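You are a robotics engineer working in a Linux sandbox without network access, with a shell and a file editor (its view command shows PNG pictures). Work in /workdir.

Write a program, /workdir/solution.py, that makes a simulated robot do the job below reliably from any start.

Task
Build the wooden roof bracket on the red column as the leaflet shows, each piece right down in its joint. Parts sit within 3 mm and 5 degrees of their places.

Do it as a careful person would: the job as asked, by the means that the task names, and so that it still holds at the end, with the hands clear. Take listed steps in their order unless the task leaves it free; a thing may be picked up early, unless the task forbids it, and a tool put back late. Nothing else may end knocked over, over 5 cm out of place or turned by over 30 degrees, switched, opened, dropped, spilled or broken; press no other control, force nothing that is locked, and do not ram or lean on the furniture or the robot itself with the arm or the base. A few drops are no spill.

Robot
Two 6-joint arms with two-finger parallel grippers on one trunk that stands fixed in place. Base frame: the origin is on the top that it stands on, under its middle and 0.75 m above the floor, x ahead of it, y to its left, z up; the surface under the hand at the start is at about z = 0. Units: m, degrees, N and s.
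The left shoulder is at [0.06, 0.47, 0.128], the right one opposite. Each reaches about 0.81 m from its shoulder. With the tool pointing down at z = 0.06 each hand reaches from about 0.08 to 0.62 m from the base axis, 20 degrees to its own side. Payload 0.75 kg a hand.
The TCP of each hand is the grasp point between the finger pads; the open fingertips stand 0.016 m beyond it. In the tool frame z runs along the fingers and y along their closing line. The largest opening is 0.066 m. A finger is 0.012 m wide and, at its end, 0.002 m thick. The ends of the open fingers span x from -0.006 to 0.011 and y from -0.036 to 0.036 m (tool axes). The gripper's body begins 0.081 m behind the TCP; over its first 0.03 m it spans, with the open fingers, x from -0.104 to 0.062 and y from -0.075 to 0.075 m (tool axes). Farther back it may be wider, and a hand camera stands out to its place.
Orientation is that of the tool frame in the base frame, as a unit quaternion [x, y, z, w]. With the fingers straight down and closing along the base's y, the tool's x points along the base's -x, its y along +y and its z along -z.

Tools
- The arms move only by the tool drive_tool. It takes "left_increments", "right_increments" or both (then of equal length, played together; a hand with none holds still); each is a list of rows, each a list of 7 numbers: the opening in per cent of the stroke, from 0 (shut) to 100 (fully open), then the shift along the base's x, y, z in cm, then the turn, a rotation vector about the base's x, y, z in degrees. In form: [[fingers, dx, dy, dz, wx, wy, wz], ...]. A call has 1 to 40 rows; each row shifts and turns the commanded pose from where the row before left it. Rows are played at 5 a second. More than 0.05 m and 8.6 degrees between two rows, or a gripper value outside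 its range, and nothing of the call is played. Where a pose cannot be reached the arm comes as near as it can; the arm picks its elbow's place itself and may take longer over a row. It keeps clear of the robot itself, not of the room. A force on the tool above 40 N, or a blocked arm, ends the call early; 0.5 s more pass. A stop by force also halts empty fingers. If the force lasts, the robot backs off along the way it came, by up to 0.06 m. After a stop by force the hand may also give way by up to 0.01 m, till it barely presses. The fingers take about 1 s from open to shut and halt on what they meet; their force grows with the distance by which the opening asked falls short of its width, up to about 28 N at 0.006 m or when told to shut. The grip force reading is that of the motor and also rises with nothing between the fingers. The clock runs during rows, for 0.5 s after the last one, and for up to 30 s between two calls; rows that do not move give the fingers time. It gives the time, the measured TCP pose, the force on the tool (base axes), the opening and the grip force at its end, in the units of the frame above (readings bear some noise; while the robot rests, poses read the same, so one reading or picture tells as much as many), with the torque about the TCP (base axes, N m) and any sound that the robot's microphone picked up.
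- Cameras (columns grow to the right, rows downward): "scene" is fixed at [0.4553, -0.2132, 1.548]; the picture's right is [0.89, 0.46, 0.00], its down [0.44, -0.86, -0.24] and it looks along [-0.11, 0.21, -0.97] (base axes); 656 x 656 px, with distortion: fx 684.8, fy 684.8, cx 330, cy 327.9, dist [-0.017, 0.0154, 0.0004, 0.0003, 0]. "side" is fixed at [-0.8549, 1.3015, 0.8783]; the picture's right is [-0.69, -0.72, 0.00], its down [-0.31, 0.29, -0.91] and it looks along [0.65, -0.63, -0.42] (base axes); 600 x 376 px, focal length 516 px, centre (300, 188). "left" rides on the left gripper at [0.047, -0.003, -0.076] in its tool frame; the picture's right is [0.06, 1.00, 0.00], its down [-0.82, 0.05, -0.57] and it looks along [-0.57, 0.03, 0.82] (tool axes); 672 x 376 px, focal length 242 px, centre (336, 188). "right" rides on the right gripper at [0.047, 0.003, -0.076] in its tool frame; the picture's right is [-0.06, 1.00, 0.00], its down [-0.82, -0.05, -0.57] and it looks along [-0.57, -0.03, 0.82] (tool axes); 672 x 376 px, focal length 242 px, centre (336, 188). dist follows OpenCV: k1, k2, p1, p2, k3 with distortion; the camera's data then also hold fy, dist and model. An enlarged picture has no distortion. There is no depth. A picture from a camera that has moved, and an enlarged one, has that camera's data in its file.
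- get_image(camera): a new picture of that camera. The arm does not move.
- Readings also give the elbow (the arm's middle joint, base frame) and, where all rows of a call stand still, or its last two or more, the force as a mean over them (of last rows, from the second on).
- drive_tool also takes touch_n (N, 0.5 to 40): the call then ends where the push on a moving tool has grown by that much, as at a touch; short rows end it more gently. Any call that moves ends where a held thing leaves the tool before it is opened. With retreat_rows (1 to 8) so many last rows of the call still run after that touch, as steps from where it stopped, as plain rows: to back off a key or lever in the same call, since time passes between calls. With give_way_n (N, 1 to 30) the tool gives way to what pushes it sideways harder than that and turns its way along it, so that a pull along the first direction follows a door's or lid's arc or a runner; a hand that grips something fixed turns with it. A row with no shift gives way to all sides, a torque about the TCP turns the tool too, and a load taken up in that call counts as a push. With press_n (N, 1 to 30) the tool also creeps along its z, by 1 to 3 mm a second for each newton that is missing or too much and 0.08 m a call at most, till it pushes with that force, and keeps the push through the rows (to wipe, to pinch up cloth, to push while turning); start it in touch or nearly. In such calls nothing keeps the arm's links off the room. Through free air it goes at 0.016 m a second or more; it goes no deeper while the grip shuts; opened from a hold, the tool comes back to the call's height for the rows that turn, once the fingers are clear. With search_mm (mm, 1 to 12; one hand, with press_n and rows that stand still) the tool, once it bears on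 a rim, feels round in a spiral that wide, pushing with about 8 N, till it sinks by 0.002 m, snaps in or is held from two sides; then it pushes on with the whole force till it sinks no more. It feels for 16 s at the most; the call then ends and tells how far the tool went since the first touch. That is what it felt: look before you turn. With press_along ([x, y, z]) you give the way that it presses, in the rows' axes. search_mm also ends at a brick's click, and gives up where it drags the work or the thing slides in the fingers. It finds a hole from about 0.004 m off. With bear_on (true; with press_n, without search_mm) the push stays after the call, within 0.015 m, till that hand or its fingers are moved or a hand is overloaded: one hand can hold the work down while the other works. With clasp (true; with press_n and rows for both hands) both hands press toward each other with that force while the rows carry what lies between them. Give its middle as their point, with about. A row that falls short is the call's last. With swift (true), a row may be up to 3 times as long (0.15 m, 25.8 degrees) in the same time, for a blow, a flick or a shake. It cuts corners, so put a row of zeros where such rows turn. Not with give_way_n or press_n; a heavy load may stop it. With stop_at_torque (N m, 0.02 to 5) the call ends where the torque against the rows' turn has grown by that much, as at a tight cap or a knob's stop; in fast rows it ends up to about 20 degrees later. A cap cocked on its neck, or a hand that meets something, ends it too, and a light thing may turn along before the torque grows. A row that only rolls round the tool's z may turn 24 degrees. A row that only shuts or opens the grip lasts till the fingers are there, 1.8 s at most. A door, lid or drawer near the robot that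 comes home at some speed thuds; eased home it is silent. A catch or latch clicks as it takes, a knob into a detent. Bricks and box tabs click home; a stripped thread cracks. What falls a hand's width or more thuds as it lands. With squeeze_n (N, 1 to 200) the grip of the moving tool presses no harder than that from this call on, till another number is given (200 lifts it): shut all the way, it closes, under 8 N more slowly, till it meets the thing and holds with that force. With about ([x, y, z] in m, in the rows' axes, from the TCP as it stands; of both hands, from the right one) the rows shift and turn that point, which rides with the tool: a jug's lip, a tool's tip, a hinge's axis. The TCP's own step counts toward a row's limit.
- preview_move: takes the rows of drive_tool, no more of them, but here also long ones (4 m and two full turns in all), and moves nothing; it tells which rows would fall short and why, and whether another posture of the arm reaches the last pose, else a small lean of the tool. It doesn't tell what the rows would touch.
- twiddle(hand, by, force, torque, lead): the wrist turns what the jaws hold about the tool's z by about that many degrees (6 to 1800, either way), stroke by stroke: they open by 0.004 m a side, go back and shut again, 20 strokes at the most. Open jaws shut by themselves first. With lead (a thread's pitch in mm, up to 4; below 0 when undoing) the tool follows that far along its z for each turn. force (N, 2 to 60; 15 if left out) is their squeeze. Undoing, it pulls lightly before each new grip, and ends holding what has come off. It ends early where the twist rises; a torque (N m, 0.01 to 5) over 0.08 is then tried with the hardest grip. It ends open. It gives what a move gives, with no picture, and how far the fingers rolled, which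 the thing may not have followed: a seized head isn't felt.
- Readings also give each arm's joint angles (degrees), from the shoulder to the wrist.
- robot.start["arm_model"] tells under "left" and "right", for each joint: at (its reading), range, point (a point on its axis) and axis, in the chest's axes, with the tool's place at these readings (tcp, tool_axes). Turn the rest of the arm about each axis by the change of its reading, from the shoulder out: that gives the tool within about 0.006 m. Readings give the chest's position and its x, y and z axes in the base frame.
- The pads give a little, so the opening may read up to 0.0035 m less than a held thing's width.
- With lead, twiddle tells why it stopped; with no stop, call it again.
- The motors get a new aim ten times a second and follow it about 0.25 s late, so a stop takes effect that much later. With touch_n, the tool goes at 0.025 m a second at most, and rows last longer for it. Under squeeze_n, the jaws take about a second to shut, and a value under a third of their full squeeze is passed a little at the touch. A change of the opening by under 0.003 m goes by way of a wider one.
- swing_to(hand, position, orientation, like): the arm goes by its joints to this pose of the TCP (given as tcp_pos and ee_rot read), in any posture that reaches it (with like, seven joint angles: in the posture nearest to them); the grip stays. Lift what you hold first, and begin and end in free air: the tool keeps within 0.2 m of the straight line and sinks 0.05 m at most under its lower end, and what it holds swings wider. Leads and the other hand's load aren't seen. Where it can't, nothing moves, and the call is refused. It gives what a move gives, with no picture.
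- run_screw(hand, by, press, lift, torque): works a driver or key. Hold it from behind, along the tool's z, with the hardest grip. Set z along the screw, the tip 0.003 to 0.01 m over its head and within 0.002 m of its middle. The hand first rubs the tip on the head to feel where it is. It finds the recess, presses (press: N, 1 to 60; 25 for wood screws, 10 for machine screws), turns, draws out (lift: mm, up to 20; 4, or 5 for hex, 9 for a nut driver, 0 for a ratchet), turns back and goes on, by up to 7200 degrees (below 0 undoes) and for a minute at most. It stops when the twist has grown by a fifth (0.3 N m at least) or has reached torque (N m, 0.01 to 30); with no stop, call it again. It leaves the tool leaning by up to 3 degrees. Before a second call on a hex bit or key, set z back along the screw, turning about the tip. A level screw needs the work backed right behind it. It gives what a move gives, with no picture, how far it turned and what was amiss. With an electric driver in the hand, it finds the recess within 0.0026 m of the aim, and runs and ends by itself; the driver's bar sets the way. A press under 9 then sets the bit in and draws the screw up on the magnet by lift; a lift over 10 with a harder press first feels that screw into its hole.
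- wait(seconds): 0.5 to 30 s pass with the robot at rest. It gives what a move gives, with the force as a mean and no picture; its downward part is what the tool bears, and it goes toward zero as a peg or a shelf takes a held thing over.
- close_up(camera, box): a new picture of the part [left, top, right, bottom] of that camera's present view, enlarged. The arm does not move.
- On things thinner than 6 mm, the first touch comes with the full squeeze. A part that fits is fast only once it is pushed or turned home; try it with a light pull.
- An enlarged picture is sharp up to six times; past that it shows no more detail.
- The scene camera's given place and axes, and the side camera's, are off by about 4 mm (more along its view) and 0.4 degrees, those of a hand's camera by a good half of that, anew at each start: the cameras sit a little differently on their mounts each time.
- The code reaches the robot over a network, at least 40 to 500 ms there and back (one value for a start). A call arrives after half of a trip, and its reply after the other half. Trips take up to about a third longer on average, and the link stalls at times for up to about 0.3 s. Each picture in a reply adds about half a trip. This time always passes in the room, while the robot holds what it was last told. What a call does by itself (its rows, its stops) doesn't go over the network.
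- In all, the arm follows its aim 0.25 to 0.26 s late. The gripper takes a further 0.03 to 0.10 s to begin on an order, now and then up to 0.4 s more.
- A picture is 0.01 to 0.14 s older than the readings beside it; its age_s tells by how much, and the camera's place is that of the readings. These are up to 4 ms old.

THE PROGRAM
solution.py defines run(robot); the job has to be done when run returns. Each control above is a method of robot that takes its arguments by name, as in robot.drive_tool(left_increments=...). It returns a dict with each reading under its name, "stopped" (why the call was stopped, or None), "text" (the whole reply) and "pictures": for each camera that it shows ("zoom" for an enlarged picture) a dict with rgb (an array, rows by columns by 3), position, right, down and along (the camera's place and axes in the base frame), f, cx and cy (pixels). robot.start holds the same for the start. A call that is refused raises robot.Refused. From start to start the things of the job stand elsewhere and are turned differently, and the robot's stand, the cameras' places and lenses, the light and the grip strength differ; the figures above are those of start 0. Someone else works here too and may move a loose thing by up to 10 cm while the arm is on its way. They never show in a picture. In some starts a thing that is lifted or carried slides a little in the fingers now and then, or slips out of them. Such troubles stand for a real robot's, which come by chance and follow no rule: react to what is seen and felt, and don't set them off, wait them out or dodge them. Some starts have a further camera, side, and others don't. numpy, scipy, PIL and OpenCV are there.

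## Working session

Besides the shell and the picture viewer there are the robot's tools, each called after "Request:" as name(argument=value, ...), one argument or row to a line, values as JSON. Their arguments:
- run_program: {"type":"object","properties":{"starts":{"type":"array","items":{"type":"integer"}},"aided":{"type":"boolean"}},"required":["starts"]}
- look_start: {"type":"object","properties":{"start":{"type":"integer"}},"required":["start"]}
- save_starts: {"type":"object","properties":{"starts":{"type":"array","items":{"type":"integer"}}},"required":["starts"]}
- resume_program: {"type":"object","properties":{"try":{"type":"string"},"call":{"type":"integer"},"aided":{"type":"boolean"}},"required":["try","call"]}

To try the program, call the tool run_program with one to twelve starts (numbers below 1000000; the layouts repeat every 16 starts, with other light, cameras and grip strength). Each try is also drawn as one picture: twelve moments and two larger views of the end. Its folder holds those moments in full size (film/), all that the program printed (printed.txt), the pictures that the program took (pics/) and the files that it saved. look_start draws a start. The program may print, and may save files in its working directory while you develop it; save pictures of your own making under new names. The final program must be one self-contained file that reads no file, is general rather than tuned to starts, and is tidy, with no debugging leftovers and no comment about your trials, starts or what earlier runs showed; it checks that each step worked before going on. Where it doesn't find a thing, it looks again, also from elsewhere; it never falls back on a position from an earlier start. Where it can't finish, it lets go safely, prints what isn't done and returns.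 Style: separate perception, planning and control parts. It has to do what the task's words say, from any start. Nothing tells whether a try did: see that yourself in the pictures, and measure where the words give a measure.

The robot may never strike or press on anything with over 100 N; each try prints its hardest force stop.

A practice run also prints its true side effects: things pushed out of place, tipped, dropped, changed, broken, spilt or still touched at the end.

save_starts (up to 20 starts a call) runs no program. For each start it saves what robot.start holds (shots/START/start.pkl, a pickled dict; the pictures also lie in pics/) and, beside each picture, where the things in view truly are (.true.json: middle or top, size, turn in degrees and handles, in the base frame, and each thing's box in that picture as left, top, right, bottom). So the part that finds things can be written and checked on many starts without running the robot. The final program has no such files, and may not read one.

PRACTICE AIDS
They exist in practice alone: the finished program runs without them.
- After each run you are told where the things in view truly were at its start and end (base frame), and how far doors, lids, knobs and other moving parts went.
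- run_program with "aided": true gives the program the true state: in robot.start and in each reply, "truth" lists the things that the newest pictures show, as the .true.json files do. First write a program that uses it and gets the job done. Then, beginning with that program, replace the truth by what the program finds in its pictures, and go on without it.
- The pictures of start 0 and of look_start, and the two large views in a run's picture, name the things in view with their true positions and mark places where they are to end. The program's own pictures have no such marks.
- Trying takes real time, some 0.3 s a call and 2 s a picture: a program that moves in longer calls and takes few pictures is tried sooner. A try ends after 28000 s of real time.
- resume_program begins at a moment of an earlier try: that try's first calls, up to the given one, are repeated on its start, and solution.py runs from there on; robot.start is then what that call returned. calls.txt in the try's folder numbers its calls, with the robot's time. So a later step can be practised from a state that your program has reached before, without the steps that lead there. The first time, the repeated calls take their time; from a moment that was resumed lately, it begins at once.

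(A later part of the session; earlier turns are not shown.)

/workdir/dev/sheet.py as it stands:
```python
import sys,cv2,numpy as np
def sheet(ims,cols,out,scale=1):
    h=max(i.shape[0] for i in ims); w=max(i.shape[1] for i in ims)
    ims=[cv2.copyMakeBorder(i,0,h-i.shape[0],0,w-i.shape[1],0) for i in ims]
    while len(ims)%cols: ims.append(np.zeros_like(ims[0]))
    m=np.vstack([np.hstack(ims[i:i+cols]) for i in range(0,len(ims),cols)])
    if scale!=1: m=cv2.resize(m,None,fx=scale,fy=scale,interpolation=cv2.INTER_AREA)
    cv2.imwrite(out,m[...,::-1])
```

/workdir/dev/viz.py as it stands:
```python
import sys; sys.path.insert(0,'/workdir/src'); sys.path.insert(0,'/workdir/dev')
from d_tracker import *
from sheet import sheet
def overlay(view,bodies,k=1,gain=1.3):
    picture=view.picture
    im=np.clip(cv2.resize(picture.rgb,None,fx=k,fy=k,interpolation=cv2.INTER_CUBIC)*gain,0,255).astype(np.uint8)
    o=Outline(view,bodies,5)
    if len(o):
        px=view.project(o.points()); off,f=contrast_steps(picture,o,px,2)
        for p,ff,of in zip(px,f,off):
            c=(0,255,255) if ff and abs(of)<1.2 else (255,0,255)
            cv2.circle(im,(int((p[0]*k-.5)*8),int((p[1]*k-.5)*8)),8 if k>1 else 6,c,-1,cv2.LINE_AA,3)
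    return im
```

```bash
cd /workdir; cat src/g_planner.py
```

```text
from f_eyes import *

# =============================================================================================
# Planning
# =============================================================================================

LEANS = np.array([-24, -12, 0, 10, 20, 30, 40]) * DEG
STANDOFF = 55 * MM                 # how far from a piece the hand stops to look
MARGIN = 32 * MM                   # the room kept on the way from place to place
RELAY_COST = 6.0                   # of putting a piece down and taking it up again


class Obstacles:
    """All that one hand has to keep clear of: now, or when the turn of a later seat has come."""

    def __init__(self, site, hand, without=(), other_hand=False, by=None):
        other = site.other(hand)
        to_come = [Body(site.target(seat), seat.kind.solid) for seat in site.empty[:site.empty.index(by) if by else 0]]
        berths = dict.fromkeys(site.built + site.loose + to_come + [Body(np.eye(4), OUTSKIRTS)], 0.0)
        berths.update(dict.fromkeys(site.fixtures, 6 * MM))
        berths.update(dict.fromkeys(filter(None, [site.leaflet] + (other.bodies + [other.held]) * other_hand), 15 * MM))
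        self.hand = hand
        self.items = [(body.solid, inverse(body.world), berth) for body, berth in berths.items() if body not in without]
        corners = [apply(inverse(back), solid.corners) for solid, back, _ in self.items]
        self.lows, self.highs = np.array([c.min(0) for c in corners]), np.array([c.max(0) for c in corners])

    def room_round(self, points, enough):
        """How far the points are from everything, up to enough."""
        low, high = points.min(0) - enough - 15 * MM, points.max(0) + enough + 15 * MM
        for index in np.nonzero(np.all((self.lows < high) & (self.highs > low), axis=1))[0]:
            solid, back, berth = self.items[index]
            local, reach = apply(back, points), max(enough, 0) + berth
            near = local[np.all((local > solid.low - reach) & (local < solid.high + reach), axis=1)]
            if len(near):
                enough = min(enough, solid.gap(near).min() - berth)
        return enough

    def room(self, joints, enough, opening=None, with_held=True):
        """How far the arm is from everything at these joint angles, up to enough."""
        hand = self.hand
        _, forearm, reading = hand.kinematics.frames(joints)
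        tool, half = hand.corrected(reading), (hand.opening if opening is None else opening) / 2
        clouds = [apply(tool, np.vstack([solid.skin + (0, sign * half, 0) for sign, solid in FINGERS.items()])),
                  apply(tool, PALM.skin), apply(forearm, LINK.skin[::2])]
        if with_held and hand.held:
            clouds.append(apply(tool @ hand.held.local, hand.held.solid.skin))
        for cloud in clouds:
            enough = self.room_round(cloud, min(enough, cloud[:, 2].min() + 4 * MM))
        return enough


# ---------------------------------------------------------------------------------------------
# Postures and paths
# ---------------------------------------------------------------------------------------------

def strain(hand, joints):
    """How awkward a posture is; infinite if it is out of reach."""
    leeway = hand.kinematics.leeway(joints)
    if leeway < 0:
        return np.inf
    reach = norm(hand.kinematics.tool(joints)[:2, 3] - hand.kinematics.shoulder[:2])
    tried = sum(2 * np.exp(-(norm(joints - failed) / 0.3) ** 2) for failed in hand.failures)
    return 0.1 / (leeway + 0.05) + 2 * reach ** 2 + 0.05 * joints[3] ** 2 + 0.03 * joints[5] ** 2 + tried


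def swung_up(hand, joints, height):
    """The posture with the tool so much higher, by the shoulder alone."""
    joints = joints.copy()
    level = hand.kinematics.tool(joints)[2, 3] + height
    for _ in range(3):
        place = hand.kinematics.tool(joints)[:3, 3]
        joints[SHOULDER] += (level - place[2]) / min(-0.1, hand.kinematics.jacobian(joints, place)[2, SHOULDER])
    return joints


def lifted(hand, joints, height):
    """The posture with the tool straight above where it is, or as near to that as the arm reaches."""
    straight = hand.joints_for(shifted(hand.tool_at(joints), height * UP))
    return straight if hand.kinematics.leeway(straight) > 0 else swung_up(hand, joints, height)


def standing_off(tool):
    return nudged(tool, np.array([0, 0, -STANDOFF, 0, 0, 0]))


def drawn_in(hand, heading, height=0.27):
    """A posture with the hand high and near its own shoulder."""
    return hand.kinematics.joints(tool_pose(hand.base.world[:3, 3] + rot_z(heading) @ (0.3, 0, height), heading))


def way_out(obstacles, joints):
    """Short steps, each to where there is most room, that lead out of a tight spot."""
    hand, route = obstacles.hand, [joints]
    steps = [0.03 * UP] + [rot_z(heading) @ (0.025, 0, 0.012) for heading in np.arange(8) * 45 * DEG]
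    while len(route) < 7 and obstacles.room(route[-1], MARGIN) < MARGIN:
        options = [hand.joints_for(shifted(hand.tool_at(route[-1]), step)) for step in steps]
        options = [each for each in options if hand.kinematics.leeway(each) > 0] + [swung_up(hand, route[-1], 0.03)]
        route.append(max(options, key=lambda each: obstacles.room(each, 2 * MARGIN)))
    return route[1:]


def plan_path(site, hand, goal, growth=0.2):
    """Joint angles that lead to the goal, or None. The room kept grows with the distance from a tight end."""
    obstacles, start = Obstacles(site, hand, other_hand=True), hand.joints
    ends = [(hand.tool_at(joints)[:3, 3], obstacles.room(joints, MARGIN) - 3 * MM) for joints in (start, goal)]
    if ends[1][1] < 0:
        return None
    levers = np.array([0.55, 0.55, 0.45, 0.2, 0.25, 0.13])
    verdicts = {}

    def is_free(joints):
        place = hand.tool_at(joints)[:3, 3]
        need = min(MARGIN, *(room + growth * norm(place - end) for end, room in ends))
        return hand.kinematics.leeway(joints) > -3 * DEG and obstacles.room(joints, need) >= need

    def is_open(first, second):
        key = (first.tobytes(), second.tobytes())
        if key not in verdicts:
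            shares = np.linspace(1, 0, int(norm((second - first) * levers) / 0.015) + 1, endpoint=False)
            verdicts[key] = all(is_free(first + share * (second - first)) for share in np.r_[shares[::4], shares])
        return verdicts[key]

    def length(route):
        return norm(np.diff(route, axis=0) * levers, axis=1).sum()

    def climbs(end):
        firsts = [first for first in ([lifted(hand, end, 0.04)], way_out(obstacles, end)) if first]
        return [[]] + firsts + [first + [swung_up(hand, first[-1], height)] for first in firsts for height in (0.07, 0.16)]

    ups, downs = climbs(start), climbs(goal)
    inward = [[drawn_in(hand, end[WAIST], 0.3) * [1, 1, 1, 1, 1, 0] + end * [0, 0, 0, 0, 0, 1]] for end in (start, goal)]
    random = np.random.default_rng(0)
    detours = [[random.normal((start + goal) / 2, np.array([30, 25, 25, 25, 25, 40]) * DEG)] for _ in range(40)]
    for middles in ([[]], inward + [inward[0] + inward[1]], detours):
        routes = [[start, *up, *middle, *down[::-1], goal] for up in ups for middle in middles for down in downs]
        for route in sorted(routes, key=length):
            if all(itertools.starmap(is_open, zip(route, route[1:]))):
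                return route
    return None


# ---------------------------------------------------------------------------------------------
# Grasps
# ---------------------------------------------------------------------------------------------

def opening_for(kind):
    return min(kind.width + 18 * MM, STROKE)


def holds(kind):
    """The ways to hold a piece: the tool's pose in its frame, and a cost."""
    for (x, z, heading, cost), lean in itertools.product(kind.grips, LEANS):
        axes = tool_pose((0, 0, 0), heading * DEG, lean)[:3, :3]
        yield pose(np.array([x, 0, z]) * MM - axes @ PAD, axes), cost + 1.2 * (lean - 5 * DEG) ** 2


def askew(hold):
    """Ways to come at a block that is hemmed in; the closing fingers turn it into the hold."""
    pad, heading = apply(hold, PAD), np.cross(hold[:3, 1], UP)
    for yaw, roll in itertools.product(np.array([0, -14, 14, -27, 27]) * DEG, np.array([0, -12, 12]) * DEG):
        yield pose(pad, rot_z(yaw) @ to_matrix(roll * heading)) @ pose(-pad) @ hold, 4 * abs(yaw) + 12 * abs(roll)


@dataclass
class Reach:
    """A hand with a piece at some place: the cost, the piece's pose, and the tool's pose in the piece's frame."""
    cost: float
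    hand: Hand = None
    frame: np.ndarray = None
    hold: np.ndarray = None
    piece: Piece = None

    def __bool__(self):
        return bool(np.isfinite(self.cost))

    def __lt__(self, other):
        return self.cost < other.cost


def best_reach(obstacles, kind, frame, hold, on_table):
    """The best of the ways in which a hand can have this hold on a piece in this pose."""
    hand, best = obstacles.hand, Reach(np.inf)
    for turned in kind.alike(frame):
        joints = hand.joints_for(turned @ hold)
        cost = strain(hand, joints)
        if cost < best.cost:
            before = hand.joints_for(standing_off(turned @ hold)) if on_table else swung_up(hand, joints, 50 * MM)
            cost = max(cost, strain(hand, before))
        if cost < best.cost:
            room = obstacles.room(joints, 12 * MM, opening_for(kind), with_held=False)
            for later in np.linspace(joints, before, 3)[1:] if room > 1.5 * MM else ():
                room = min(room, obstacles.room(later, 16 * MM, opening_for(kind), with_held=False) - 4 * MM)
            if room > 1.5 * MM:
                best = min(best, Reach(cost + 3 * MM / room, hand, turned, hold))
    return best


def plan_delivery(site, hand, seat):
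    """How the hand can bring what it holds to the seat."""
    return best_reach(Obstacles(site, hand), seat.kind, site.target(seat), inverse(hand.held.local), False)


def deliveries(site, seat):
    """For each hand and each hold: how it can bring a piece to the seat."""
    options, target = [], site.target(seat)
    for hand in site.hands:
        obstacles = Obstacles(site, hand, by=seat)
        for hold, cost in holds(seat.kind):
            reach = best_reach(obstacles, seat.kind, target, hold, False)
            options.append(Reach(reach.cost + cost, hand, reach.frame, hold))
    return options


def best_pick(site, seat, pieces):
    """Which of these pieces to take for the seat, by which hand and how; it may have to be put down on the way."""
    onward = deliveries(site, seat)
    for hemmed_in in (False, True)[:1 if seat.kind.is_bar else 2]:
        options = []
        for piece, hand in itertools.product(pieces, site.hands):
            obstacles = Obstacles(site, hand, [piece])
            can_wait = 8 * min(0.25, norm(piece.middle - site.column.middle))
            for delivery, (hold, cost) in zip((each for each in onward if each.hand is hand), holds(seat.kind)):
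                direct = bool(delivery) and seat is site.empty[0]
                later = can_wait + (delivery.cost if direct else RELAY_COST + cost + min(onward).cost)
                for approach, extra in askew(hold) if hemmed_in else [(hold, 0.0)]:
                    reach = best_reach(obstacles, piece.kind, piece.world, approach, True)
                    options.append((Reach(reach.cost / 2 + extra + later, hand, reach.frame, approach, piece), hold, direct))
        for pick, hold, direct in sorted(options, key=lambda option: option[0])[:12]:
            if pick and (direct or plan_relay(site, pick.hand, pick.piece, hold, seat)):
                return pick
    return Reach(np.inf)


def is_at_risk(site, piece):
    """Whether the bracket will be in the way of taking this piece once the next seat is filled."""
    if len(site.empty) < 2 or norm(piece.middle - site.column.middle) > 0.3:
        return False
    return not any(best_reach(obstacles, piece.kind, piece.world, hold, True).cost + cost < 3.5
                   for obstacles in (Obstacles(site, hand, [piece], by=site.empty[1]) for hand in site.hands)
                   for hold, cost in holds(piece.kind))


def plan_pick(site):
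    """The piece to take next: one that is about to be shut in, or else one for the next seat."""
    seat = site.empty[0]
    for piece in site.loose:
        if is_at_risk(site, piece) and (pick := best_pick(site, site.seat_for(piece.kind), [piece])):
            return pick
    return best_pick(site, seat, [piece for piece in site.loose if piece.kind is seat.kind])


def plan_relay(site, hand, piece, hold, seat):
    """Where to put a piece down so that it can be taken from there to the seat."""
    onward, kind = sorted(filter(None, deliveries(site, seat)))[:10], piece.kind
    obstacles = {each: Obstacles(site, each, [piece], by=seat) for each in site.hands}
    footprint = np.array(box(*(np.arange(-extent - 8 * MM, extent + 10 * MM, 4 * MM) for extent in kind.solid.high[:2]), [0]))
    spots = []
    for place in np.array(box(np.arange(0.12, 0.55, 0.03), np.arange(-0.42, 0.5, 0.03), [2 * MM])):
        far = sum((norm(place - each.base.world[:3, 3]) - 0.36) ** 2 for each in {hand} | {r.hand for r in onward[:1]})
        for yaw in np.arange(0, 2 * np.pi / kind.symmetry, 22.5 * DEG):
            frame = pose(place, rot_z(yaw))
            cells = np.clip(to_cells(apply(frame, footprint)).astype(int), 0, np.array(site.rough.shape) - 1)
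            spots.append((20 * far + 12 * site.rough[tuple(cells.T)].mean() ** 0.5, len(spots), frame))
    options = []
    for cost, _, frame in sorted(spots):
        if len(options) == 8:
            break
        if obstacles[hand].room_round(apply(frame, kind.solid.skin[::3]), 25 * MM) < 25 * MM:
            continue
        put = best_reach(obstacles[hand], kind, frame, hold, True)
        if put:
            again = min((best_reach(obstacles[each.hand], kind, frame, each.hold, True).cost / 2 + each.cost
                         for each in onward), default=0.0)
            if np.isfinite(again):
                options.append(Reach(cost + put.cost / 2 + again, hand, put.frame, hold))
    return min(options, default=Reach(np.inf))


# ---------------------------------------------------------------------------------------------
# Viewpoints
# ---------------------------------------------------------------------------------------------

def viewpoints(hand, spot, elevations, distances):
    """Postures in which the camera sees the spot clear of its own fingers, each with its heading."""
    for heading, elevation, distance in itertools.product(np.arange(0, 360, 15) * DEG, elevations, distances):
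        axes = tool_pose((0, 0, 0), heading, 76 * DEG - elevation)[:3, :3]
        camera = spot + distance * rot_z(heading) @ (-np.cos(elevation), 0, np.sin(elevation))
        joints = hand.joints_for(pose(camera - axes @ hand.camera.local[:3, 3], axes))
        if hand.kinematics.leeway(joints) > 3 * DEG:
            yield joints, heading, camera


def plan_watch(site, holder, seat):
    """Postures, the best first, from which the other hand sees both the held piece and its seat."""
    watcher, spot = site.other(holder), site.target(seat)[:3, 3]
    obstacles, bodies = Obstacles(site, watcher, other_hand=True), site.built + holder.bodies[:3] + [holder.held]
    edges = [np.vstack([apply(piece.world, piece.solid.points[::9]) for piece in group])
             for group in ([holder.held], {guide.piece for guide in seat.guides})]
    edges = [points[np.argsort(norm(points - spot, axis=1))[:150:3]] for points in edges]
    options = []
    for joints, heading, camera in viewpoints(watcher, spot + 8 * MM * UP, np.array([15, 27, 40]) * DEG, (0.2, 0.27, 0.35)):
        across = abs(np.cos(heading) * holder.tool.world[0, 1] + np.sin(heading) * holder.tool.world[1, 1])
        cost = (0.3 * strain(watcher, joints) + 5 * norm(camera - spot) + (1 - across)
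                + 0.3 * min(1.0, norm(joints - watcher.joints)))
        options.append((cost, len(options), joints, camera))
    ranked = []
    for cost, number, joints, camera in sorted(options):
        if len(ranked) < 30 and obstacles.room(joints, MARGIN + 8 * MM) >= MARGIN + 8 * MM:
            seen = [np.mean(first_hits(camera, points - camera, bodies)[0] > 0.995) for points in edges]
            ranked.append((cost + sum(0.5 / (share + 0.03) for share in seen), number, joints))
    return [joints for _, _, joints in sorted(ranked)]


def plan_search(site, interest):
    """The spot most worth a look, and the hands and postures that can give it, the best first."""
    within_reach = sum(norm(AREA - hand.base.world[:2, 3], axis=2) < 0.72 for hand in site.hands) > 0
    worth = cv2.GaussianBlur((interest * within_reach).astype(np.float32), (0, 0), 0.04 / CELL)
    spot = np.r_[AREA[np.unravel_index(worth.argmax(), worth.shape)], 0.0]
    options = []
    for hand in site.hands:
        obstacles = Obstacles(site, hand)
        for joints, _, camera in viewpoints(hand, spot, np.array([55, 75]) * DEG, (0.3,)):
            if obstacles.room(joints, MARGIN) >= MARGIN:
                options.append((strain(hand, joints) + norm((camera - spot)[:2]) * 10, len(options), hand, joints))
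    return spot, [option[2:] for option in sorted(options)]
```

```bash
cd /workdir; cat src/i_job.py dev/hooks.py
```

```text
from h_drive import *

# =============================================================================================
# Control: the job
# =============================================================================================


def tolerances(shift_mm, turn_degrees):
    return np.r_[np.array(shift_mm) * MM, np.array(turn_degrees) * DEG]


ROUGHLY = tolerances((2.0, 2.0, 3.0), (3, 4, 3))
FOR_GRASP = tolerances((1.5, 2.0, 1.3), (2.5, 4, 3))
FOR_BLOCK = tolerances((0.5, 0.5, 1.5), (1.2, 1.2, 1.5))
FOR_BAR = tolerances((0.55, 0.5, 1.5), (1.2, 0.7, 0.4))
SEATED = tolerances((2.0, 2.0, 1.2), (3.5, 3.5, 5))
HOVER = 3 * MM       # how far above a joint a piece is lined up
ENGAGED = 3.5 * MM   # how far it then goes in before the next look
LET_GO = 1.5 * MM    # how far above its place it is let go, so that the hand does not bear on the bracket
PATIENCE = 8         # setbacks in a row after which the job is given up


class Insertion:
    """Brings a held piece down into its joint, watched by the hands' cameras."""

    def __init__(self, eyes, drive, hands, seat):
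        self.eyes, self.drive, self.hands, self.seat = eyes, drive, hands, seat
        self.site, self.hand, self.piece = eyes.site, drive.hand, drive.hand.held
        self.radius = 70 * MM if seat.kind.is_bar else 45 * MM
        self.tolerance = FOR_BAR if seat.kind.is_bar else FOR_BLOCK

    @property
    def target(self):
        return self.site.target(self.seat)

    @property
    def height(self):
        return apply(inverse(self.target), self.piece.world[:3, 3])[2]

    def posture(self, gate, height):
        """The posture, so far above a gate, from which the shoulder alone lowers the piece through it."""
        entering = shifted(self.target, (gate - MM) * UP) @ inverse(self.piece.local)
        return swung_up(self.hand, self.hand.joints_for(entering), height + MM)

    def look(self, fresh=()):
        """Updates the model, with a wider search if need be; False if piece or bracket are not made out."""
        needed = [self.site.built, [self.piece]]
        spot = self.target[:3, 3] + 12 * MM * UP
        if self.eyes.look(self.hands, spot, self.radius + 35 * MM * bool(fresh), fresh, needed):
            return True
        self.eyes.look_in_hand(self.hand)
        return bool(self.eyes.look(self.hands, spot, self.radius + 60 * MM, self.hands, needed))

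    def line_up(self, gate):
        for tried in range(7):
            goal = self.hand.tool_at(self.posture(gate, HOVER)) @ self.piece.local
            error = self.drive.misfit(self.piece, goal, self.tolerance, on_arc=True)[0]
            if self.drive.within(error, 1.3 + 0.12 * tried):
                return True
            self.drive.settle(self.piece, goal, self.tolerance, on_arc=True)
            if not self.look():
                break
        return False

    def enter(self):
        """Takes the piece through its gates; False if it is caught at one."""
        gates = self.seat.gates
        for gate, level in zip(gates, [below + HOVER for below in gates[1:]] + [gates[-1] - ENGAGED]):
            if not self.line_up(gate):
                return False
            self.drive.sink(self.piece, self.target[2, 3] + level, 7 * MM)
            if not self.look() or self.height > gate - 1.6 * MM:
                return False
        return True

    def finish(self):
        """Lowers the piece the rest of the way. A bar also turns the bracket square with the column."""
        if self.seat.kind.is_bar:
            self.drive.sink(self.piece, self.target[2, 3] + 3.5 * MM)
            square_on = pose(self.target[:3, 3] + 3 * MM * UP, (self.site.column.world @ self.seat.nominal)[:3, :3])
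            error = step_between(square_on, self.piece.world)
            if abs(error[5]) > 0.8 * DEG or abs(error[0]) > 0.9 * MM:
                self.drive.settle(self.piece, square_on, 1.2 * FOR_BAR, tries=5)
                self.look()
        self.drive.sink(self.piece, self.target[2, 3] + LET_GO)


class Job:
    def __init__(self, robot):
        self.site = Site(robot.start)
        self.eyes = Eyes(robot, self.site)
        self.drives = {hand: Drive(robot, hand) for hand in self.site.hands}

    def build(self):
        site = self.site
        for hand in site.hands:
            self.eyes.calibrate(hand, *self.eyes.fingers_view(hand))
        self.eyes.suspect()
        self.attempt(self.take_stock)
        most, setbacks = 0, 0
        while site.empty and setbacks < PATIENCE:
            setbacks += not self.attempt(self.advance)
            if len(site.built) > most:
                most, setbacks = len(site.built), 0
        self.stand_clear()
        if site.empty:
            print('Not in place:', ', '.join(seat.kind.name for seat in site.empty))
        else:
            print('The bracket is built.')

    def attempt(self, step, *arguments):
        """Runs a step; after a setback the hands back off and the model is put right."""
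        try:
            step(*arguments)
            return True
        except Setback as setback:
            print(f'Setback: {setback}.')
        for hand in self.site.hands:
            with suppress(Setback):
                self.back_off(hand)
        return False

    def advance(self):
        """Does the next thing that the state of the work calls for."""
        site, seat = self.site, self.site.empty[0]
        hand = next((hand for hand in site.hands if hand.held), None)
        if not site.column or not any(piece.kind is seat.kind for piece in site.loose + site.held):
            self.take_stock()
            if not site.column or not any(piece.kind is site.empty[0].kind for piece in site.loose + site.held):
                self.eyes.suspect()
                raise Setback(f'no {site.empty[0].kind.name} is in sight')
        elif not hand:
            self.pick(plan_pick(site))
        elif hand.held.kind is seat.kind and (delivery := plan_delivery(site, hand, seat)):
            self.fit_in(hand, seat, delivery)
        else:
            self.put_down(hand)

    def stand_clear(self):
        for hand in self.site.hands:
            if hand.held:
                self.attempt(self.put_down, hand)
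            self.attempt(self.rest, hand)

    # Getting about

    def travel(self, hand, goal, make_way=True):
        """Takes a hand to a posture; the other one makes way if it has to."""
        path = plan_path(self.site, hand, goal)
        if path is None and make_way:
            with suppress(Setback):
                self.rest(self.site.other(hand))
            path = plan_path(self.site, hand, goal)
        path = path or plan_path(self.site, hand, goal, growth=0.06)
        if path is None:
            hand.failures.append(goal)
            raise Setback(f'the {hand.side} hand finds no way')
        self.drives[hand].follow(path[1:])
        hand.recall(goal)

    def rest(self, hand, heading=15 * DEG):
        goal = drawn_in(hand, hand.outward * heading)
        if norm(goal - hand.joints) > 5 * DEG:
            self.travel(hand, goal, make_way=False)

    def back_off(self, hand):
        """Notes a piece that has slipped out, and lifts a hand that is close to something."""
        site, drive = self.site, self.drives[hand]
        if hand.held and hand.opening < 8 * MM:
            self.eyes.lose(hand.give_up(), fallen=True)
        if not hand.held and drive.opening == 0:
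            drive.grip(min(hand.opening + 14 * MM, STROKE))
        if site.column and Obstacles(site, hand).room(hand.joints, 10 * MM) < 10 * MM:
            drive.follow([lifted(hand, hand.joints, 30 * MM)], 0.01)

    def take_stock(self):
        """Looks for what is missing: first with the scene camera, then with the hands' own."""
        site = self.site
        for hand in site.hands:
            with suppress(Setback):
                self.rest(hand, 100 * DEG)
        self.eyes.survey()
        for _ in range(12):
            if not site.missing() or not self.eyes.interest.any():
                break
            spot, options = plan_search(site, self.eyes.interest)
            self.eyes.tire_of(spot)
            for hand, joints in options[:1]:
                self.travel(hand, joints)
                self.eyes.search(hand, spot)

    # Taking and putting down

    def pick(self, plan):
        if not plan:
            raise Setback(f'no {self.site.empty[0].kind.name} can be reached')
        site, hand, piece = self.site, plan.hand, plan.piece
        drive, hold = self.drives[hand], inverse(piece.world) @ plan.frame @ plan.hold
        radius = np.inf if piece.kind.is_bar else 0.08

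        def grasp(back=0.0):
            return nudged(piece.world @ hold, np.array([0, 0, -back, 0, 0, 0]))

        def fail(reason, fallen=False):
            hand.failures.append(hand.joints)
            self.eyes.lose(piece, fallen)
            raise Setback(f'the {piece.kind.name} {reason}')

        drive.opening = opening_for(piece.kind)
        self.travel(hand, hand.joints_for(grasp(STANDOFF)))
        if not self.eyes.look([hand], grasp()[:3, 3], radius, [hand], [[piece]]):
            fail('is not where it was')
        near = piece.solid.high[2] - apply(hold, PAD)[2] + 13 * MM
        drive.follow([hand.joints_for(grasp(near))], 0.015)
        if not self.eyes.look([hand], grasp()[:3, 3], radius * 0.7, needed=[[piece]]):
            fail('is not where it was')
        drive.settle(hand.tool, grasp(near), ROUGHLY, tries=4)
        drive.follow([hand.joints_for(grasp(MM))], 0.008)
        drive.settle(hand.tool, grasp(), FOR_GRASP, tries=4)
        drive.grip(0.0)
        if abs(hand.opening - piece.kind.width) > 4 * MM:
            fail('was missed', fallen=True)
        site.loose.remove(piece)
        clear_of_rims = lifted(hand, hand.joints, 25 * MM)
        standing_back = hand.joints_for(grasp(STANDOFF))
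        hand.take(piece)
        drive.follow([clear_of_rims, standing_back], 0.015)
        self.eyes.look_in_hand(hand)

    def put_down(self, hand):
        site, drive, piece = self.site, self.drives[hand], hand.held
        plan = plan_relay(site, hand, piece, inverse(piece.local), site.seat_for(piece.kind))
        if not plan:
            raise Setback(f'there is no room to put the {piece.kind.name} down')
        self.travel(hand, hand.joints_for(shifted(plan.frame @ plan.hold, 45 * MM * UP)))
        self.eyes.look([hand], plan.frame[:3, 3], np.inf, [hand], [[piece]])
        drive.follow([hand.joints_for(shifted(plan.frame, 10 * MM * UP) @ inverse(piece.local))], 0.015)
        drive.sink(piece, -8 * MM, 4 * MM)
        site.loose.append(hand.give_up())
        piece.local = pose(piece.world[:3, 3] * [1, 1, 0], rot_z(yaw_of(piece.world)))
        drive.grip(opening_for(piece.kind))
        drive.follow([hand.joints_for(standing_off(hand.tool.world))], 0.015)

    # Fitting a piece into the bracket

    def fit_in(self, hand, seat, plan):
        site, drive, piece = self.site, self.drives[hand], hand.held
        turn = min(piece.kind.alike(np.eye(4)), key=lambda each: norm(site.target(seat) @ each - plan.frame))
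        piece.local = piece.local @ inverse(turn)
        insertion = Insertion(self.eyes, drive, [hand], seat)
        self.travel(hand, insertion.posture(seat.gates[0], 35 * MM))
        if not insertion.look([hand]):
            hand.failures.append(hand.joints)
            self.eyes.lose_bracket()
            raise Setback('the bracket is not where it was')
        if not plan_delivery(site, hand, seat) or hand.kinematics.leeway(insertion.posture(0.0, 0.0)) < -2 * DEG:
            raise Setback(f'the {piece.kind.name} has shifted in the fingers')
        watchers = self.post_watcher(hand, seat)
        insertion.hands += watchers
        for tried in range(3):
            drive.follow([insertion.posture(seat.gates[0], 11 * MM)], 0.01)
            if insertion.look(() if tried else watchers) and insertion.enter():
                break
        else:
            hand.failures.append(hand.joints)
            raise Setback(f'the {piece.kind.name} does not go into its joint')
        insertion.finish()
        seat.piece = hand.give_up()
        piece.hand_to(seat.carrier.piece)
        drive.grip(opening_for(piece.kind))
        drive.rise(45 * MM)
        self.check_seated(insertion.hands, seat, insertion.radius + 15 * MM)

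    def check_seated(self, hands, seat, radius):
        site, piece = self.site, seat.piece
        for wider in (1.0, 1.6):
            found = self.eyes.inspect(hands, seat, radius * wider).share(piece) > BORNE_OUT
            if found and np.all(np.abs(step_between(site.target(seat), piece.world)) < SEATED):
                return
        site.loose += site.vacate(seat)
        if not found:
            self.eyes.lose(piece, fallen=True)
        raise Setback(f'the {piece.kind.name} is not down in its joint')

    def post_watcher(self, holder, seat):
        """Brings the other hand to where it sees the joint from the side, if it can get there."""
        watcher = self.site.other(holder)
        self.drives[watcher].opening = STROKE
        for joints in plan_watch(self.site, holder, seat)[:4]:
            if path := plan_path(self.site, watcher, joints):
                self.drives[watcher].follow(path[1:])
                watcher.recall(joints)
                return [watcher]
        return []


def run(robot):
    Job(robot).build()
"""Dev only: logs and overlays for the job."""
import sys; sys.path.insert(0,'/workdir/src'); sys.path.insert(0,'/workdir/dev')
import time,pickle,os,traceback
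import i_job as J, f_eyes, h_drive, d_tracker
from i_job import *
from viz import overlay
from sheet import sheet
np.set_printoptions(precision=1,suppress=True,linewidth=200)
LOG=open('log.txt','w',buffering=1); T0=time.time(); N=[0]; CALLS=[0]; CTX={}
def log(*a): print(' '.join(' '.join(map(str,('c%d'%CALLS[0],)+a)).replace('[ ','[').split(' ')).replace('  ',' ').replace('  ',' '),file=LOG)
U=np.r_[[MM]*3,[DEG]*3]
class Counting:
    def __init__(s,r): s._r=r; s.start=r.start; s.Refused=r.Refused
    def __getattr__(s,k):
        f=getattr(s._r,k)
        def g(**kw):
            CALLS[0]+=1; r=f(**kw)
            if k=='drive_tool' and (r['stopped'] or 'short' in r['text'] or 'thud' in r['text'] or 'sound' in r['text']): log('TEXT',' | '.join(l for l in r['text'].split('\n') if not l.startswith(('left_','right_','chest','t:')))[:300])
            if 'truth' in r and r['truth']: CTX['truth']=r['truth']
            return r
        return g
def wrap_(cls,name,after=None,before=None):
    f=getattr(cls,name)
    def g(*a,**k):
        if before: before(*a,**k)
        r=f(*a,**k)
        if after: after(r,*a,**k)
        return r
    setattr(cls,name,g)
def save(tag,fit):
    N[0]+=1; bodies=[b for b in fit.expected]
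    if bodies and fit.views: sheet([overlay(v,bodies,gain=1.2) for v in fit.views],len(fit.views),'v%03d_%s.jpg'%(N[0],tag))
    return N[0]
def after_look(fit,eyes,hands,spot,radius,fresh=False,unsure=None):
    S=eyes.site; n=save('look',fit); txt=''
    for h in hands:
        if fresh: txt+=' %s d%s t%s'%(h.side[0],np.round(h.drift/MM).astype(int),np.round(h.twist/DEG).astype(int))
        if h.held: txt+=' held %.2f'%fit.share(h.held)
    b=[p for p in S.built if p in fit.expected]; l=[p for p in S.loose if p in fit.expected]
    if l and not S.held and unsure is None: txt+=' loose %.2f'%fit.share(min(l,key=lambda p:norm(p.middle-spot)))
    if b: txt+=' built %.2f'%fit.share(*b)
    if S.held and S.empty and S.column and norm(S.held[0].middle-S.column.middle)<.3:
        e=step_between(S.target(S.empty[0]),S.held[0].world)/U; txt+=' ERR %s'%e
    if unsure is not None:
        for s in S.seats:
            if s.piece is unsure: txt+=' SEAT %s %.2f'%(step_between(S.target(s),unsure.world)/U,fit.share(unsure))
    if len(S.built)>1 and b: txt+=' L%s'%(step_between(S.seats[1].home,S.seats[1].piece.local)[3:]/DEG)
    log(' v%d'%n,'F' if fresh else ' ',txt)
wrap_(Eyes,'look',after_look)
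wrap_(Eyes,'inspect',lambda fit,e,hands,seat,r:after_look(fit,e,hands,seat.piece.middle,r,False,seat.piece))
def after_inhand(fit,eyes,hand):
    h=inverse(hand.held.local); log(' v%d inhand %.2f pad'%(save('inhand',fit),fit.share(hand.held)),apply(h,PAD)/MM,'axis y',h[:3,1]/DEG,'w %.1f'%(hand.opening/MM))
wrap_(Eyes,'look_in_hand',after_inhand)
def after_take(r,eyes,view,slack):
    S=eyes.site; N[0]+=1; im=overlay(view,S.built+S.loose) if S.built+S.loose else view.picture.rgb
    sheet([im],1,'v%03d_find.jpg'%N[0]); log(' v%d found'%N[0],len(S.loose),'missing',{k.name:v for k,v in S.missing().items()})
    sheet([np.dstack([S.rough*255,np.clip(eyes.interest*100,0,255),0*S.rough]).astype(np.uint8)],1,'v%03d_map.png'%N[0])
wrap_(Eyes,'take_in',after_take)
wrap_(Job,'calibrate',lambda r,j,h:log('calib',h.side,step_between(h.mount,h.camera.local)/U))
wrap_(Job,'pick',None,lambda j,p:log('PICK',p.hand.side,p.piece.kind.name,p.piece.middle*1000,'cost %.1f'%p.cost,'tool z',p.hold[:3,2]/DEG))
wrap_(Job,'put_down',None,lambda j,h,p:log('PUT',h.side,p.frame[:3,3]*1000))
wrap_(Job,'fit_in',None,lambda j,h,s,p:log('FIT',h.side,j.site.seats.index(s),s.kind.name,p.frame[:3,3]*1000,'cost %.1f'%p.cost))
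wrap_(Job,'travel',lambda r,j,h,g,**k:log(' travel',h.side,'off',(h.reading[:3,3]-h.kinematics.tool(g)[:3,3])/MM))
def b_settle(d,*a,**k): CTX['c']=CALLS[0]; CTX['trace']=[]
def a_settle(r,d,body,goal,tol,on_arc=False,tries=0):
    if CALLS[0]>CTX['c']: log(' settle',CALLS[0]-CTX['c'],r,d.misfit(body,goal,tol,on_arc)[0])
wrap_(Drive,'settle',a_settle,b_settle)
wrap_(Drive,'sink',lambda r,d,b,l,*a:log(' sink',CALLS[0]-CTX['c'],r,'%.1f'%((b.world[2,3]-l)/MM)),b_settle)
MOVES=[]
def b_play(d,aims,*a): CTX['pre']=(d.hand.side,d.hand.joints.copy(),d.aim.copy(),d.slack.copy())
wrap_(Drive,'play',lambda r,d,aims,*a:MOVES.append(CTX['pre']+(d.hand.joints.copy(),d.aim.copy(),len(aims))),b_play)
def run(robot):
    job=Job(Counting(robot))
    try: job.build()
    except Exception: log(traceback.format_exc()[-900:]); print(traceback.format_exc()[-150:])
    pickle.dump(MOVES,open('moves.pkl','wb')); log('END cpu',time.process_time(),'built',len(job.site.built)-1); print('built',len(job.site.built)-1,'calls',CALLS[0],'real s',round(time.time()-T0))
```

Request:
run_program(
  starts=[0,1,3,8],
  aided=true,
)

```text
start 0: the program ran to its end; ended at 56 s after 26 calls; force stops 0; side effects: none; picture: runs/027_start0/film.png
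truly, at the start (base frame, m): model column middle [0.341, 0.118, 0.047], turned -89.0 degrees; large block middle [0.597, -0.267, 0.017], turned -62.0 degrees; short green arm middle [0.337, 0.46, 0.018], turned 171.0 degrees; short blue arm middle [0.463, 0.146, 0.014], turned 93.0 degrees; small block middle [0.446, -0.214, 0.014], turned -179.0 degrees; small block middle [0.175, -0.175, 0.01], turned -100.0 degrees; small block middle [0.24, -0.269, 0.014], turned 109.0 degrees; small block middle [0.275, -0.002, 0.01], turned -119.0 degrees; long green arm middle [0.338, 0.36, 0.018], turned -1.0 degrees; long blue arm middle [0.411, 0.62, 0.014], turned 179.0 degrees; small block middle [0.065, -0.271, 0.01], turned -74.0 degrees; small block middle [0.362, -0.116, 0.014], turned 115.0 degrees; small block middle [0.166, 0.131, 0.01], turned 30.0 degrees; small block middle [0.324, -0.384, 0.01], turned -44.0 degrees; green beam middle [0.336, 0.268, 0.015], turned -1.0 degrees; blue beam middle [0.339, 0.406, 0.015], turned -1.0 degrees
truly, at the end (base frame, m): model column middle [0.341, 0.118, 0.047], turned -89.0 degrees; large block middle [0.597, -0.267, 0.017], turned -62.0 degrees; short green arm middle [0.337, 0.46, 0.018], turned 171.0 degrees; short blue arm middle [0.463, 0.146, 0.014], turned 93.0 degrees; small block middle [0.446, -0.214, 0.014], turned -179.0 degrees; small block middle [0.175, -0.175, 0.01], turned -100.0 degrees; small block middle [0.24, -0.269, 0.014], turned 109.0 degrees; small block middle [0.275, -0.002, 0.01], turned -119.0 degrees; long green arm middle [0.338, 0.36, 0.018], turned -1.0 degrees; long blue arm middle [0.411, 0.62, 0.014], turned 179.0 degrees; small block middle [0.065, -0.271, 0.01], turned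 -74.0 degrees; small block middle [0.362, -0.116, 0.014], turned 115.0 degrees; small block middle [0.166, 0.131, 0.01], turned 30.0 degrees; small block middle [0.324, -0.384, 0.01], turned -44.0 degrees; green beam middle [0.336, 0.268, 0.015], turned -1.0 degrees; blue beam middle [0.339, 0.406, 0.015], turned -1.0 degrees
Setback: the right arm has not got to where it was sent.
Setback: the right arm has not got to where it was sent.
Setback: the right arm has not got to where it was sent.
Setback: the right arm has not got to where it was sent.
Setback: the right hand finds no way.
Setback: the right hand finds no way.
Setback: the right hand finds no way.
Setback: the right hand finds no way.
Setback: the right hand finds no way.
Setback: the right hand finds no way.
Not in place: large block, short green arm, short blue arm, small block, small block, small block, small block, long green arm, long blue arm, small block, small block, small block, small block, green beam, blue beam
built 0 calls 26 real s 102

start 1: the program ran to its end; ended at 832 s after 690 calls; force stops 0; side effects: none; picture: runs/027_start1/film.png
truly, at the start (base frame, m): model column middle [0.293, 0.042, 0.047], turned -156.0 degrees; large block middle [0.338, -0.24, 0.021], turned 130.0 degrees; short green arm middle [0.278, 0.408, 0.018], turned 1.0 degrees; short blue arm middle [0.281, 0.27, 0.018], turned 1.0 degrees; small block middle [0.352, -0.316, 0.014], turned 149.0 degrees; small block middle [0.248, -0.42, 0.01], turned 19.0 degrees; small block middle [0.335, 0.156, 0.01], turned 176.0 degrees; small block middle [0.488, -0.275, 0.01], turned 173.0 degrees; long green arm middle [0.28, 0.316, 0.018], turned 1.0 degrees; long blue arm middle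 [0.356, 0.571, 0.014], turned 171.0 degrees; small block middle [0.168, 0.017, 0.01], turned -50.0 degrees; small block middle [0.476, -0.389, 0.01], turned 179.0 degrees; small block middle [0.045, -0.305, 0.01], turned -102.0 degrees; small block middle [0.094, -0.189, 0.01], turned 172.0 degrees; green beam middle [0.282, 0.224, 0.015], turned 1.0 degrees; blue beam middle [0.287, 0.361, 0.015], turned 1.0 degrees
truly, at the end (base frame, m): model column middle [0.293, 0.042, 0.047], turned -156.0 degrees; large block middle [0.293, 0.042, 0.102], turned 112.0 degrees; short green arm middle [0.293, 0.042, 0.12], turned -67.0 degrees; short blue arm middle [0.293, 0.042, 0.12], turned 22.0 degrees; small block middle [0.327, -0.039, 0.172], turned -67.0 degrees; small block middle [0.211, 0.008, 0.172], turned 22.0 degrees; small block middle [0.273, 0.089, 0.138], turned -67.0 degrees; small block middle [0.258, 0.124, 0.172], turned -67.0 degrees; long green arm middle [0.292, 0.042, 0.154], turned -67.0 degrees; long blue arm middle [0.293, 0.042, 0.154], turned -157.0 degrees; small block middle [0.313, -0.005, 0.138], turned -67.0 degrees; small block middle [0.375, 0.076, 0.172], turned -158.0 degrees; small block middle [0.246, 0.023, 0.138], turned -158.0 degrees; small block middle [0.34, 0.062, 0.138], turned 23.0 degrees; green beam middle [0.293, 0.042, 0.185], turned -67.0 degrees; blue beam middle [0.293, 0.042, 0.185], turned 22.0 degrees
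Setback: the small block does not go into its joint.
Setback: the small block is not where it was.
The bracket is built.
built 15 calls 690 real s 1265

start 3: the program ran to its end; ended at 199 s after 120 calls; force stops 0; side effects: none; picture: runs/027_start3/film.png
truly, at the start (base frame, m): model column middle [0.193, -0.005, 0.047], turned 2.0 degrees; large block middle [0.084, -0.277, 0.017], turned 52.0 degrees; short green arm middle [0.296, 0.309, 0.018], turned -3.0 degrees; short blue arm middle [0.219, 0.181, 0.018], turned -13.0 degrees; small block middle [0.34, -0.035, 0.01], turned -6.0 degrees; small block middle [0.542, -0.303, 0.01], turned 20.0 degrees; small block middle [0.414, -0.049, 0.01], turned -7.0 degrees; small block middle [0.353, -0.429, 0.014], turned 24.0 degrees; long green arm middle [0.291, 0.217, 0.018], turned -3.0 degrees; long blue arm middle [0.298, 0.355, 0.018], turned -3.0 degrees; small block middle [0.175, -0.551, 0.01], turned -150.0 degrees; small block middle [0.097, -0.132, 0.01], turned -57.0 degrees; small block middle [0.197, -0.148, 0.01], turned -95.0 degrees; small block middle [0.328, -0.087, 0.01], turned 88.0 degrees; green beam middle [0.286, 0.125, 0.015], turned -3.0 degrees; blue beam middle [0.293, 0.263, 0.015], turned -3.0 degrees
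truly, at the end (base frame, m): model column middle [0.193, -0.005, 0.047], turned 2.0 degrees; large block middle [0.193, -0.005, 0.102], turned 91.0 degrees; short green arm middle [0.237, 0.327, 0.018], turned -2.0 degrees; short blue arm middle [0.219, 0.181, 0.018], turned -13.0 degrees; small block middle [0.34, -0.035, 0.01], turned -6.0 degrees; small block middle [0.542, -0.303, 0.01], turned 20.0 degrees; small block middle [0.414, -0.049, 0.01], turned -7.0 degrees; small block middle [0.353, -0.429, 0.014], turned 24.0 degrees; long green arm middle [0.291, 0.217, 0.018], turned -3.0 degrees; long blue arm middle [0.298, 0.355, 0.018], turned -3.0 degrees; small block middle [0.175, -0.551, 0.01], turned -150.0 degrees; small block middle [0.097, -0.132, 0.01], turned -57.0 degrees; small block middle [0.197, -0.148, 0.01], turned -95.0 degrees; small block middle [0.328, -0.087, 0.01], turned 88.0 degrees; green beam middle [0.286, 0.125, 0.015], turned -3.0 degrees; blue beam middle [0.293, 0.263, 0.015], turned -3.0 degrees
Setback: the short green arm is not where it was.
Setback: no short green arm can be reached.
Setback: no short green arm can be reached.
Setback: no short green arm can be reached.
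Setback: no short green arm can be reached.
Setback: no short green arm can be reached.
Setback: no short green arm can be reached.
Setback: no short green arm can be reached.
Not in place: short green arm, short blue arm, small block, small block, small block, small block, long green arm, long blue arm, small block, small block, small block, small block, green beam, blue beam
built 1 calls 120 real s 286

start 8: the program ran to its end; ended at 1806 s after 2194 calls; force stops 0; side effects: none; picture: runs/027_start8/film.png
truly, at the start (base frame, m): model column middle [0.327, 0.171, 0.047], turned -51.0 degrees; large block middle [0.319, -0.129, 0.021], turned -89.0 degrees; short green arm middle [0.353, 0.548, 0.018], turned 147.0 degrees; short blue arm middle [0.305, 0.376, 0.018], turned 0.0 degrees; small block middle [0.298, -0.34, 0.01], turned 4.0 degrees; small block middle [0.338, 0.037, 0.01], turned -88.0 degrees; small block middle [0.219, -0.052, 0.014], turned -137.0 degrees; small block middle [0.385, -0.311, 0.01], turned 117.0 degrees; long green arm middle [0.305, 0.422, 0.018], turned 0.0 degrees; long blue arm middle [0.305, 0.677, 0.014], turned -166.0 degrees; small block middle [0.047, -0.083, 0.01], turned 156.0 degrees; small block middle [0.248, -0.244, 0.014], turned 88.0 degrees; small block middle [0.09, -0.277, 0.01], turned -31.0 degrees; small block middle [0.017, 0.089, 0.01], turned -13.0 degrees; green beam middle [0.305, 0.33, 0.015], turned 0.0 degrees; blue beam middle [0.305, 0.468, 0.015], turned 0.0 degrees
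truly, at the end (base frame, m): model column middle [0.327, 0.171, 0.047], turned -51.0 degrees; large block middle [0.327, 0.171, 0.102], turned -50.0 degrees; short green arm middle [0.327, 0.171, 0.12], turned 129.0 degrees; short blue arm middle [0.328, 0.171, 0.12], turned -141.0 degrees; small block middle [0.298, -0.34, 0.01], turned 4.0 degrees; small block middle [0.36, 0.132, 0.138], turned -51.0 degrees; small block middle [0.295, 0.21, 0.138], turned -51.0 degrees; small block middle [0.385, -0.311, 0.01], turned 117.0 degrees; long green arm middle [0.204, 0.136, 0.014], turned -24.0 degrees; long blue arm middle [0.305, 0.677, 0.014], turned -166.0 degrees; small block middle [0.367, 0.203, 0.138], turned -141.0 degrees; small block middle [0.248, -0.244, 0.014], turned 88.0 degrees; small block middle [0.288, 0.139, 0.138], turned -141.0 degrees; small block middle [0.017, 0.089, 0.01], turned -13.0 degrees; green beam middle [0.305, 0.33, 0.015], turned 0.0 degrees; blue beam middle [0.305, 0.468, 0.015], turned 0.0 degrees
Setback: the small block was missed.
Setback: the left arm has not got to where it was sent.
Setback: the left arm has not got to where it was sent.
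Setback: the left arm has not got to where it was sent.
Setback: the long green arm does not go into its joint.
Setback: the long green arm does not go into its joint.
Setback: the long green arm does not go into its joint.
Setback: the long green arm does not go into its joint.
Setback: the long green arm does not go into its joint.
Setback: the long green arm does not go into its joint.
Setback: the left arm has not got to where it was sent.
Not in place: long green arm, long blue arm, small block, small block, small block, small block, green beam, blue beam
built 7 calls 2194 real s 2409
```

```bash
cd /workdir; cat runs/027_start0/log.txt | cut -c1-260; echo; cat runs/027_start3/log.txt | cut -c1-200 | tail -32
```

```text
c3 travel left off [-1.7 -2.5 5.3]
c4 travel right off [0.1 0.5 4.7]
c13 v1 FOUND 15 missing {} tilted []
c13 PICK right large block [600.6 -259.6 17.7] cost 4.4 tool z [28.6 0. -49.6] t 11
c14 TEXT right hand out of reach, approached as far as the arm can: row 11 (row 11: the arm can't take that pose from this posture; short by 0.03 m and 5.0 degrees) | right joints allow a turn about the tool's z of: [180.0, -220.0]
c15 TEXT right hand out of reach, approached as far as the arm can: row 1 (row 1: the arm can't take that pose from this posture; short by 0.024 m and 3.0 degrees) | right joints allow a turn about the tool's z of: [200.0, -220.0]
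c15 SETBACK the right arm has not got to where it was sent
c15 PICK right large block [600.6 -259.6 17.7] cost 4.4 tool z [28.6 0. -49.6] t 24
c16 TEXT right hand out of reach, approached as far as the arm can: row 1 (row 1: the arm can't take that pose from this posture; short by 0.026 m and 2.0 degrees) | right joints allow a turn about the tool's z of: [180.0, -200.0]
c16 SETBACK the right arm has not got to where it was sent
c16 PICK right large block [600.6 -259.6 17.7] cost 4.4 tool z [28.6 0. -49.6] t 26
c17 SETBACK the right arm has not got to where it was sent
c17 PICK right large block [600.6 -259.6 17.7] cost 4.4 tool z [28.6 0. -49.6] t 29
c18 TEXT right hand out of reach, approached as far as the arm can: row 13 (row 13: the arm is stretched; short by 0.012 m and 2.0 degrees) | right joints allow a turn about the tool's z of: [100.0, -250.0]
c19 TEXT right hand out of reach, approached as far as the arm can: row 10 (row 10: joint 1 at its end (1 is at the shoulder); short by 0.011 m and 2.0 degrees) | right joints allow a turn about the tool's z of: [150.0, -190.0]
c20 TEXT right hand out of reach, approached as far as the arm can: row 40 (row 40: joint 6 at its end (1 is at the shoulder); short by 0.007 m and 5.0 degrees) | right joints allow a turn about the tool's z of: [0.0, -350.0]
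c21 TEXT right hand out of reach, approached as far as the arm can: row 1 (row 1: joint 6 at its end (1 is at the shoulder); short by 0.006 m and 5.0 degrees) | right joints allow a turn about the tool's z of: [0.0, -350.0]
c22 TEXT right hand out of reach, approached as far as the arm can: row 8 (row 8: joint 4 at its end (1 is at the shoulder); short by 0.007 m and 5.0 degrees) | right joints allow a turn about the tool's z of: [10.0, -330.0]
c23 TEXT right hand out of reach, approached as far as the arm can: row 1 (row 1: joint 4 at its end (1 is at the shoulder); short by 0.005 m and 4.0 degrees) | right joints allow a turn about the tool's z of: [10.0, -330.0]
c24 TEXT right hand out of reach, approached as far as the arm can: row 11 (row 11: joint 1 at its end (1 is at the shoulder); short by 0.02 m and 6.0 degrees) | right joints allow a turn about the tool's z of: [10.0, -330.0]
c25 TEXT right hand out of reach, approached as far as the arm can: row 6 (row 6: the arm is stretched; short by 0.019 m and 5.0 degrees) | right joints allow a turn about the tool's z of: [40.0, -310.0]
c25 SETBACK the right arm has not got to where it was sent
c25 PICK right large block [600.6 -259.6 17.7] cost 4.4 tool z [28.6 0. -49.6] t 52
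c26 travel left off [0.8 2.8 -1.5]
c26 SETBACK the right hand finds no way
c26 PICK right large block [600.6 -259.6 17.7] cost 4.5 tool z [28.6 0. -49.6] t 56
c26 SETBACK the right hand finds no way
c26 PICK right large block [600.6 -259.6 17.7] cost 4.8 tool z [36.8 0. -43.9] t 56
c26 SETBACK the right hand finds no way
c26 PICK right large block [600.6 -259.6 17.7] cost 5.3 tool z [36.8 0. -43.9] t 56
c26 SETBACK the right hand finds no way
c26 PICK right large block [600.6 -259.6 17.7] cost 5.4 tool z [28.6 0. -49.6] t 56
c26 SETBACK the right hand finds no way
c26 SETBACK the right hand finds no way
c26 END cpu 17.089654718 built 0 t 56.4

c109 travel left off [0.1 -0.1 -2. ]
c110 v55 F l d[0 0 0] t[0 0 0]
c110 v56 FOUND 13 missing {'small block': 1} tilted []
c111 travel left off [-0.6 2.6 3.5]
c112 v57 F l d[0 0 0] t[0 0 0]
c112 v58 FOUND 13 missing {'small block': 1} tilted []
c113 travel left off [-1.2 -0.6 -2.2]
c114 v59 F l d[0 0 0] t[0 0 0]
c114 v60 FOUND 13 missing {'small block': 1} tilted []
c115 travel left off [0.4 0. -0.8]
c116 v61 F l d[0 0 0] t[0 0 0]
c116 v62 FOUND 13 missing {'small block': 1} tilted []
c117 travel left off [0.2 -1.9 -1. ]
c118 v63 F l d[0 0 0] t[0 0 0]
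c118 v64 FOUND 13 missing {'small block': 1} tilted []
c118 PICK none
c118 SETBACK no short green arm can be reached
c118 PICK none
c118 SETBACK no short green arm can be reached
c118 PICK none
c118 SETBACK no short green arm can be reached
c118 PICK none
c118 SETBACK no short green arm can be reached
c118 PICK none
c118 SETBACK no short green arm can be reached
c118 PICK none
c118 SETBACK no short green arm can be reached
c118 PICK none
c118 SETBACK no short green arm can be reached
c119 travel left off [1. 2.3 4.9]
c120 travel right off [2.1 0.8 -2.1]
c120 END cpu 26.557351516 built 1 t 198.5
```

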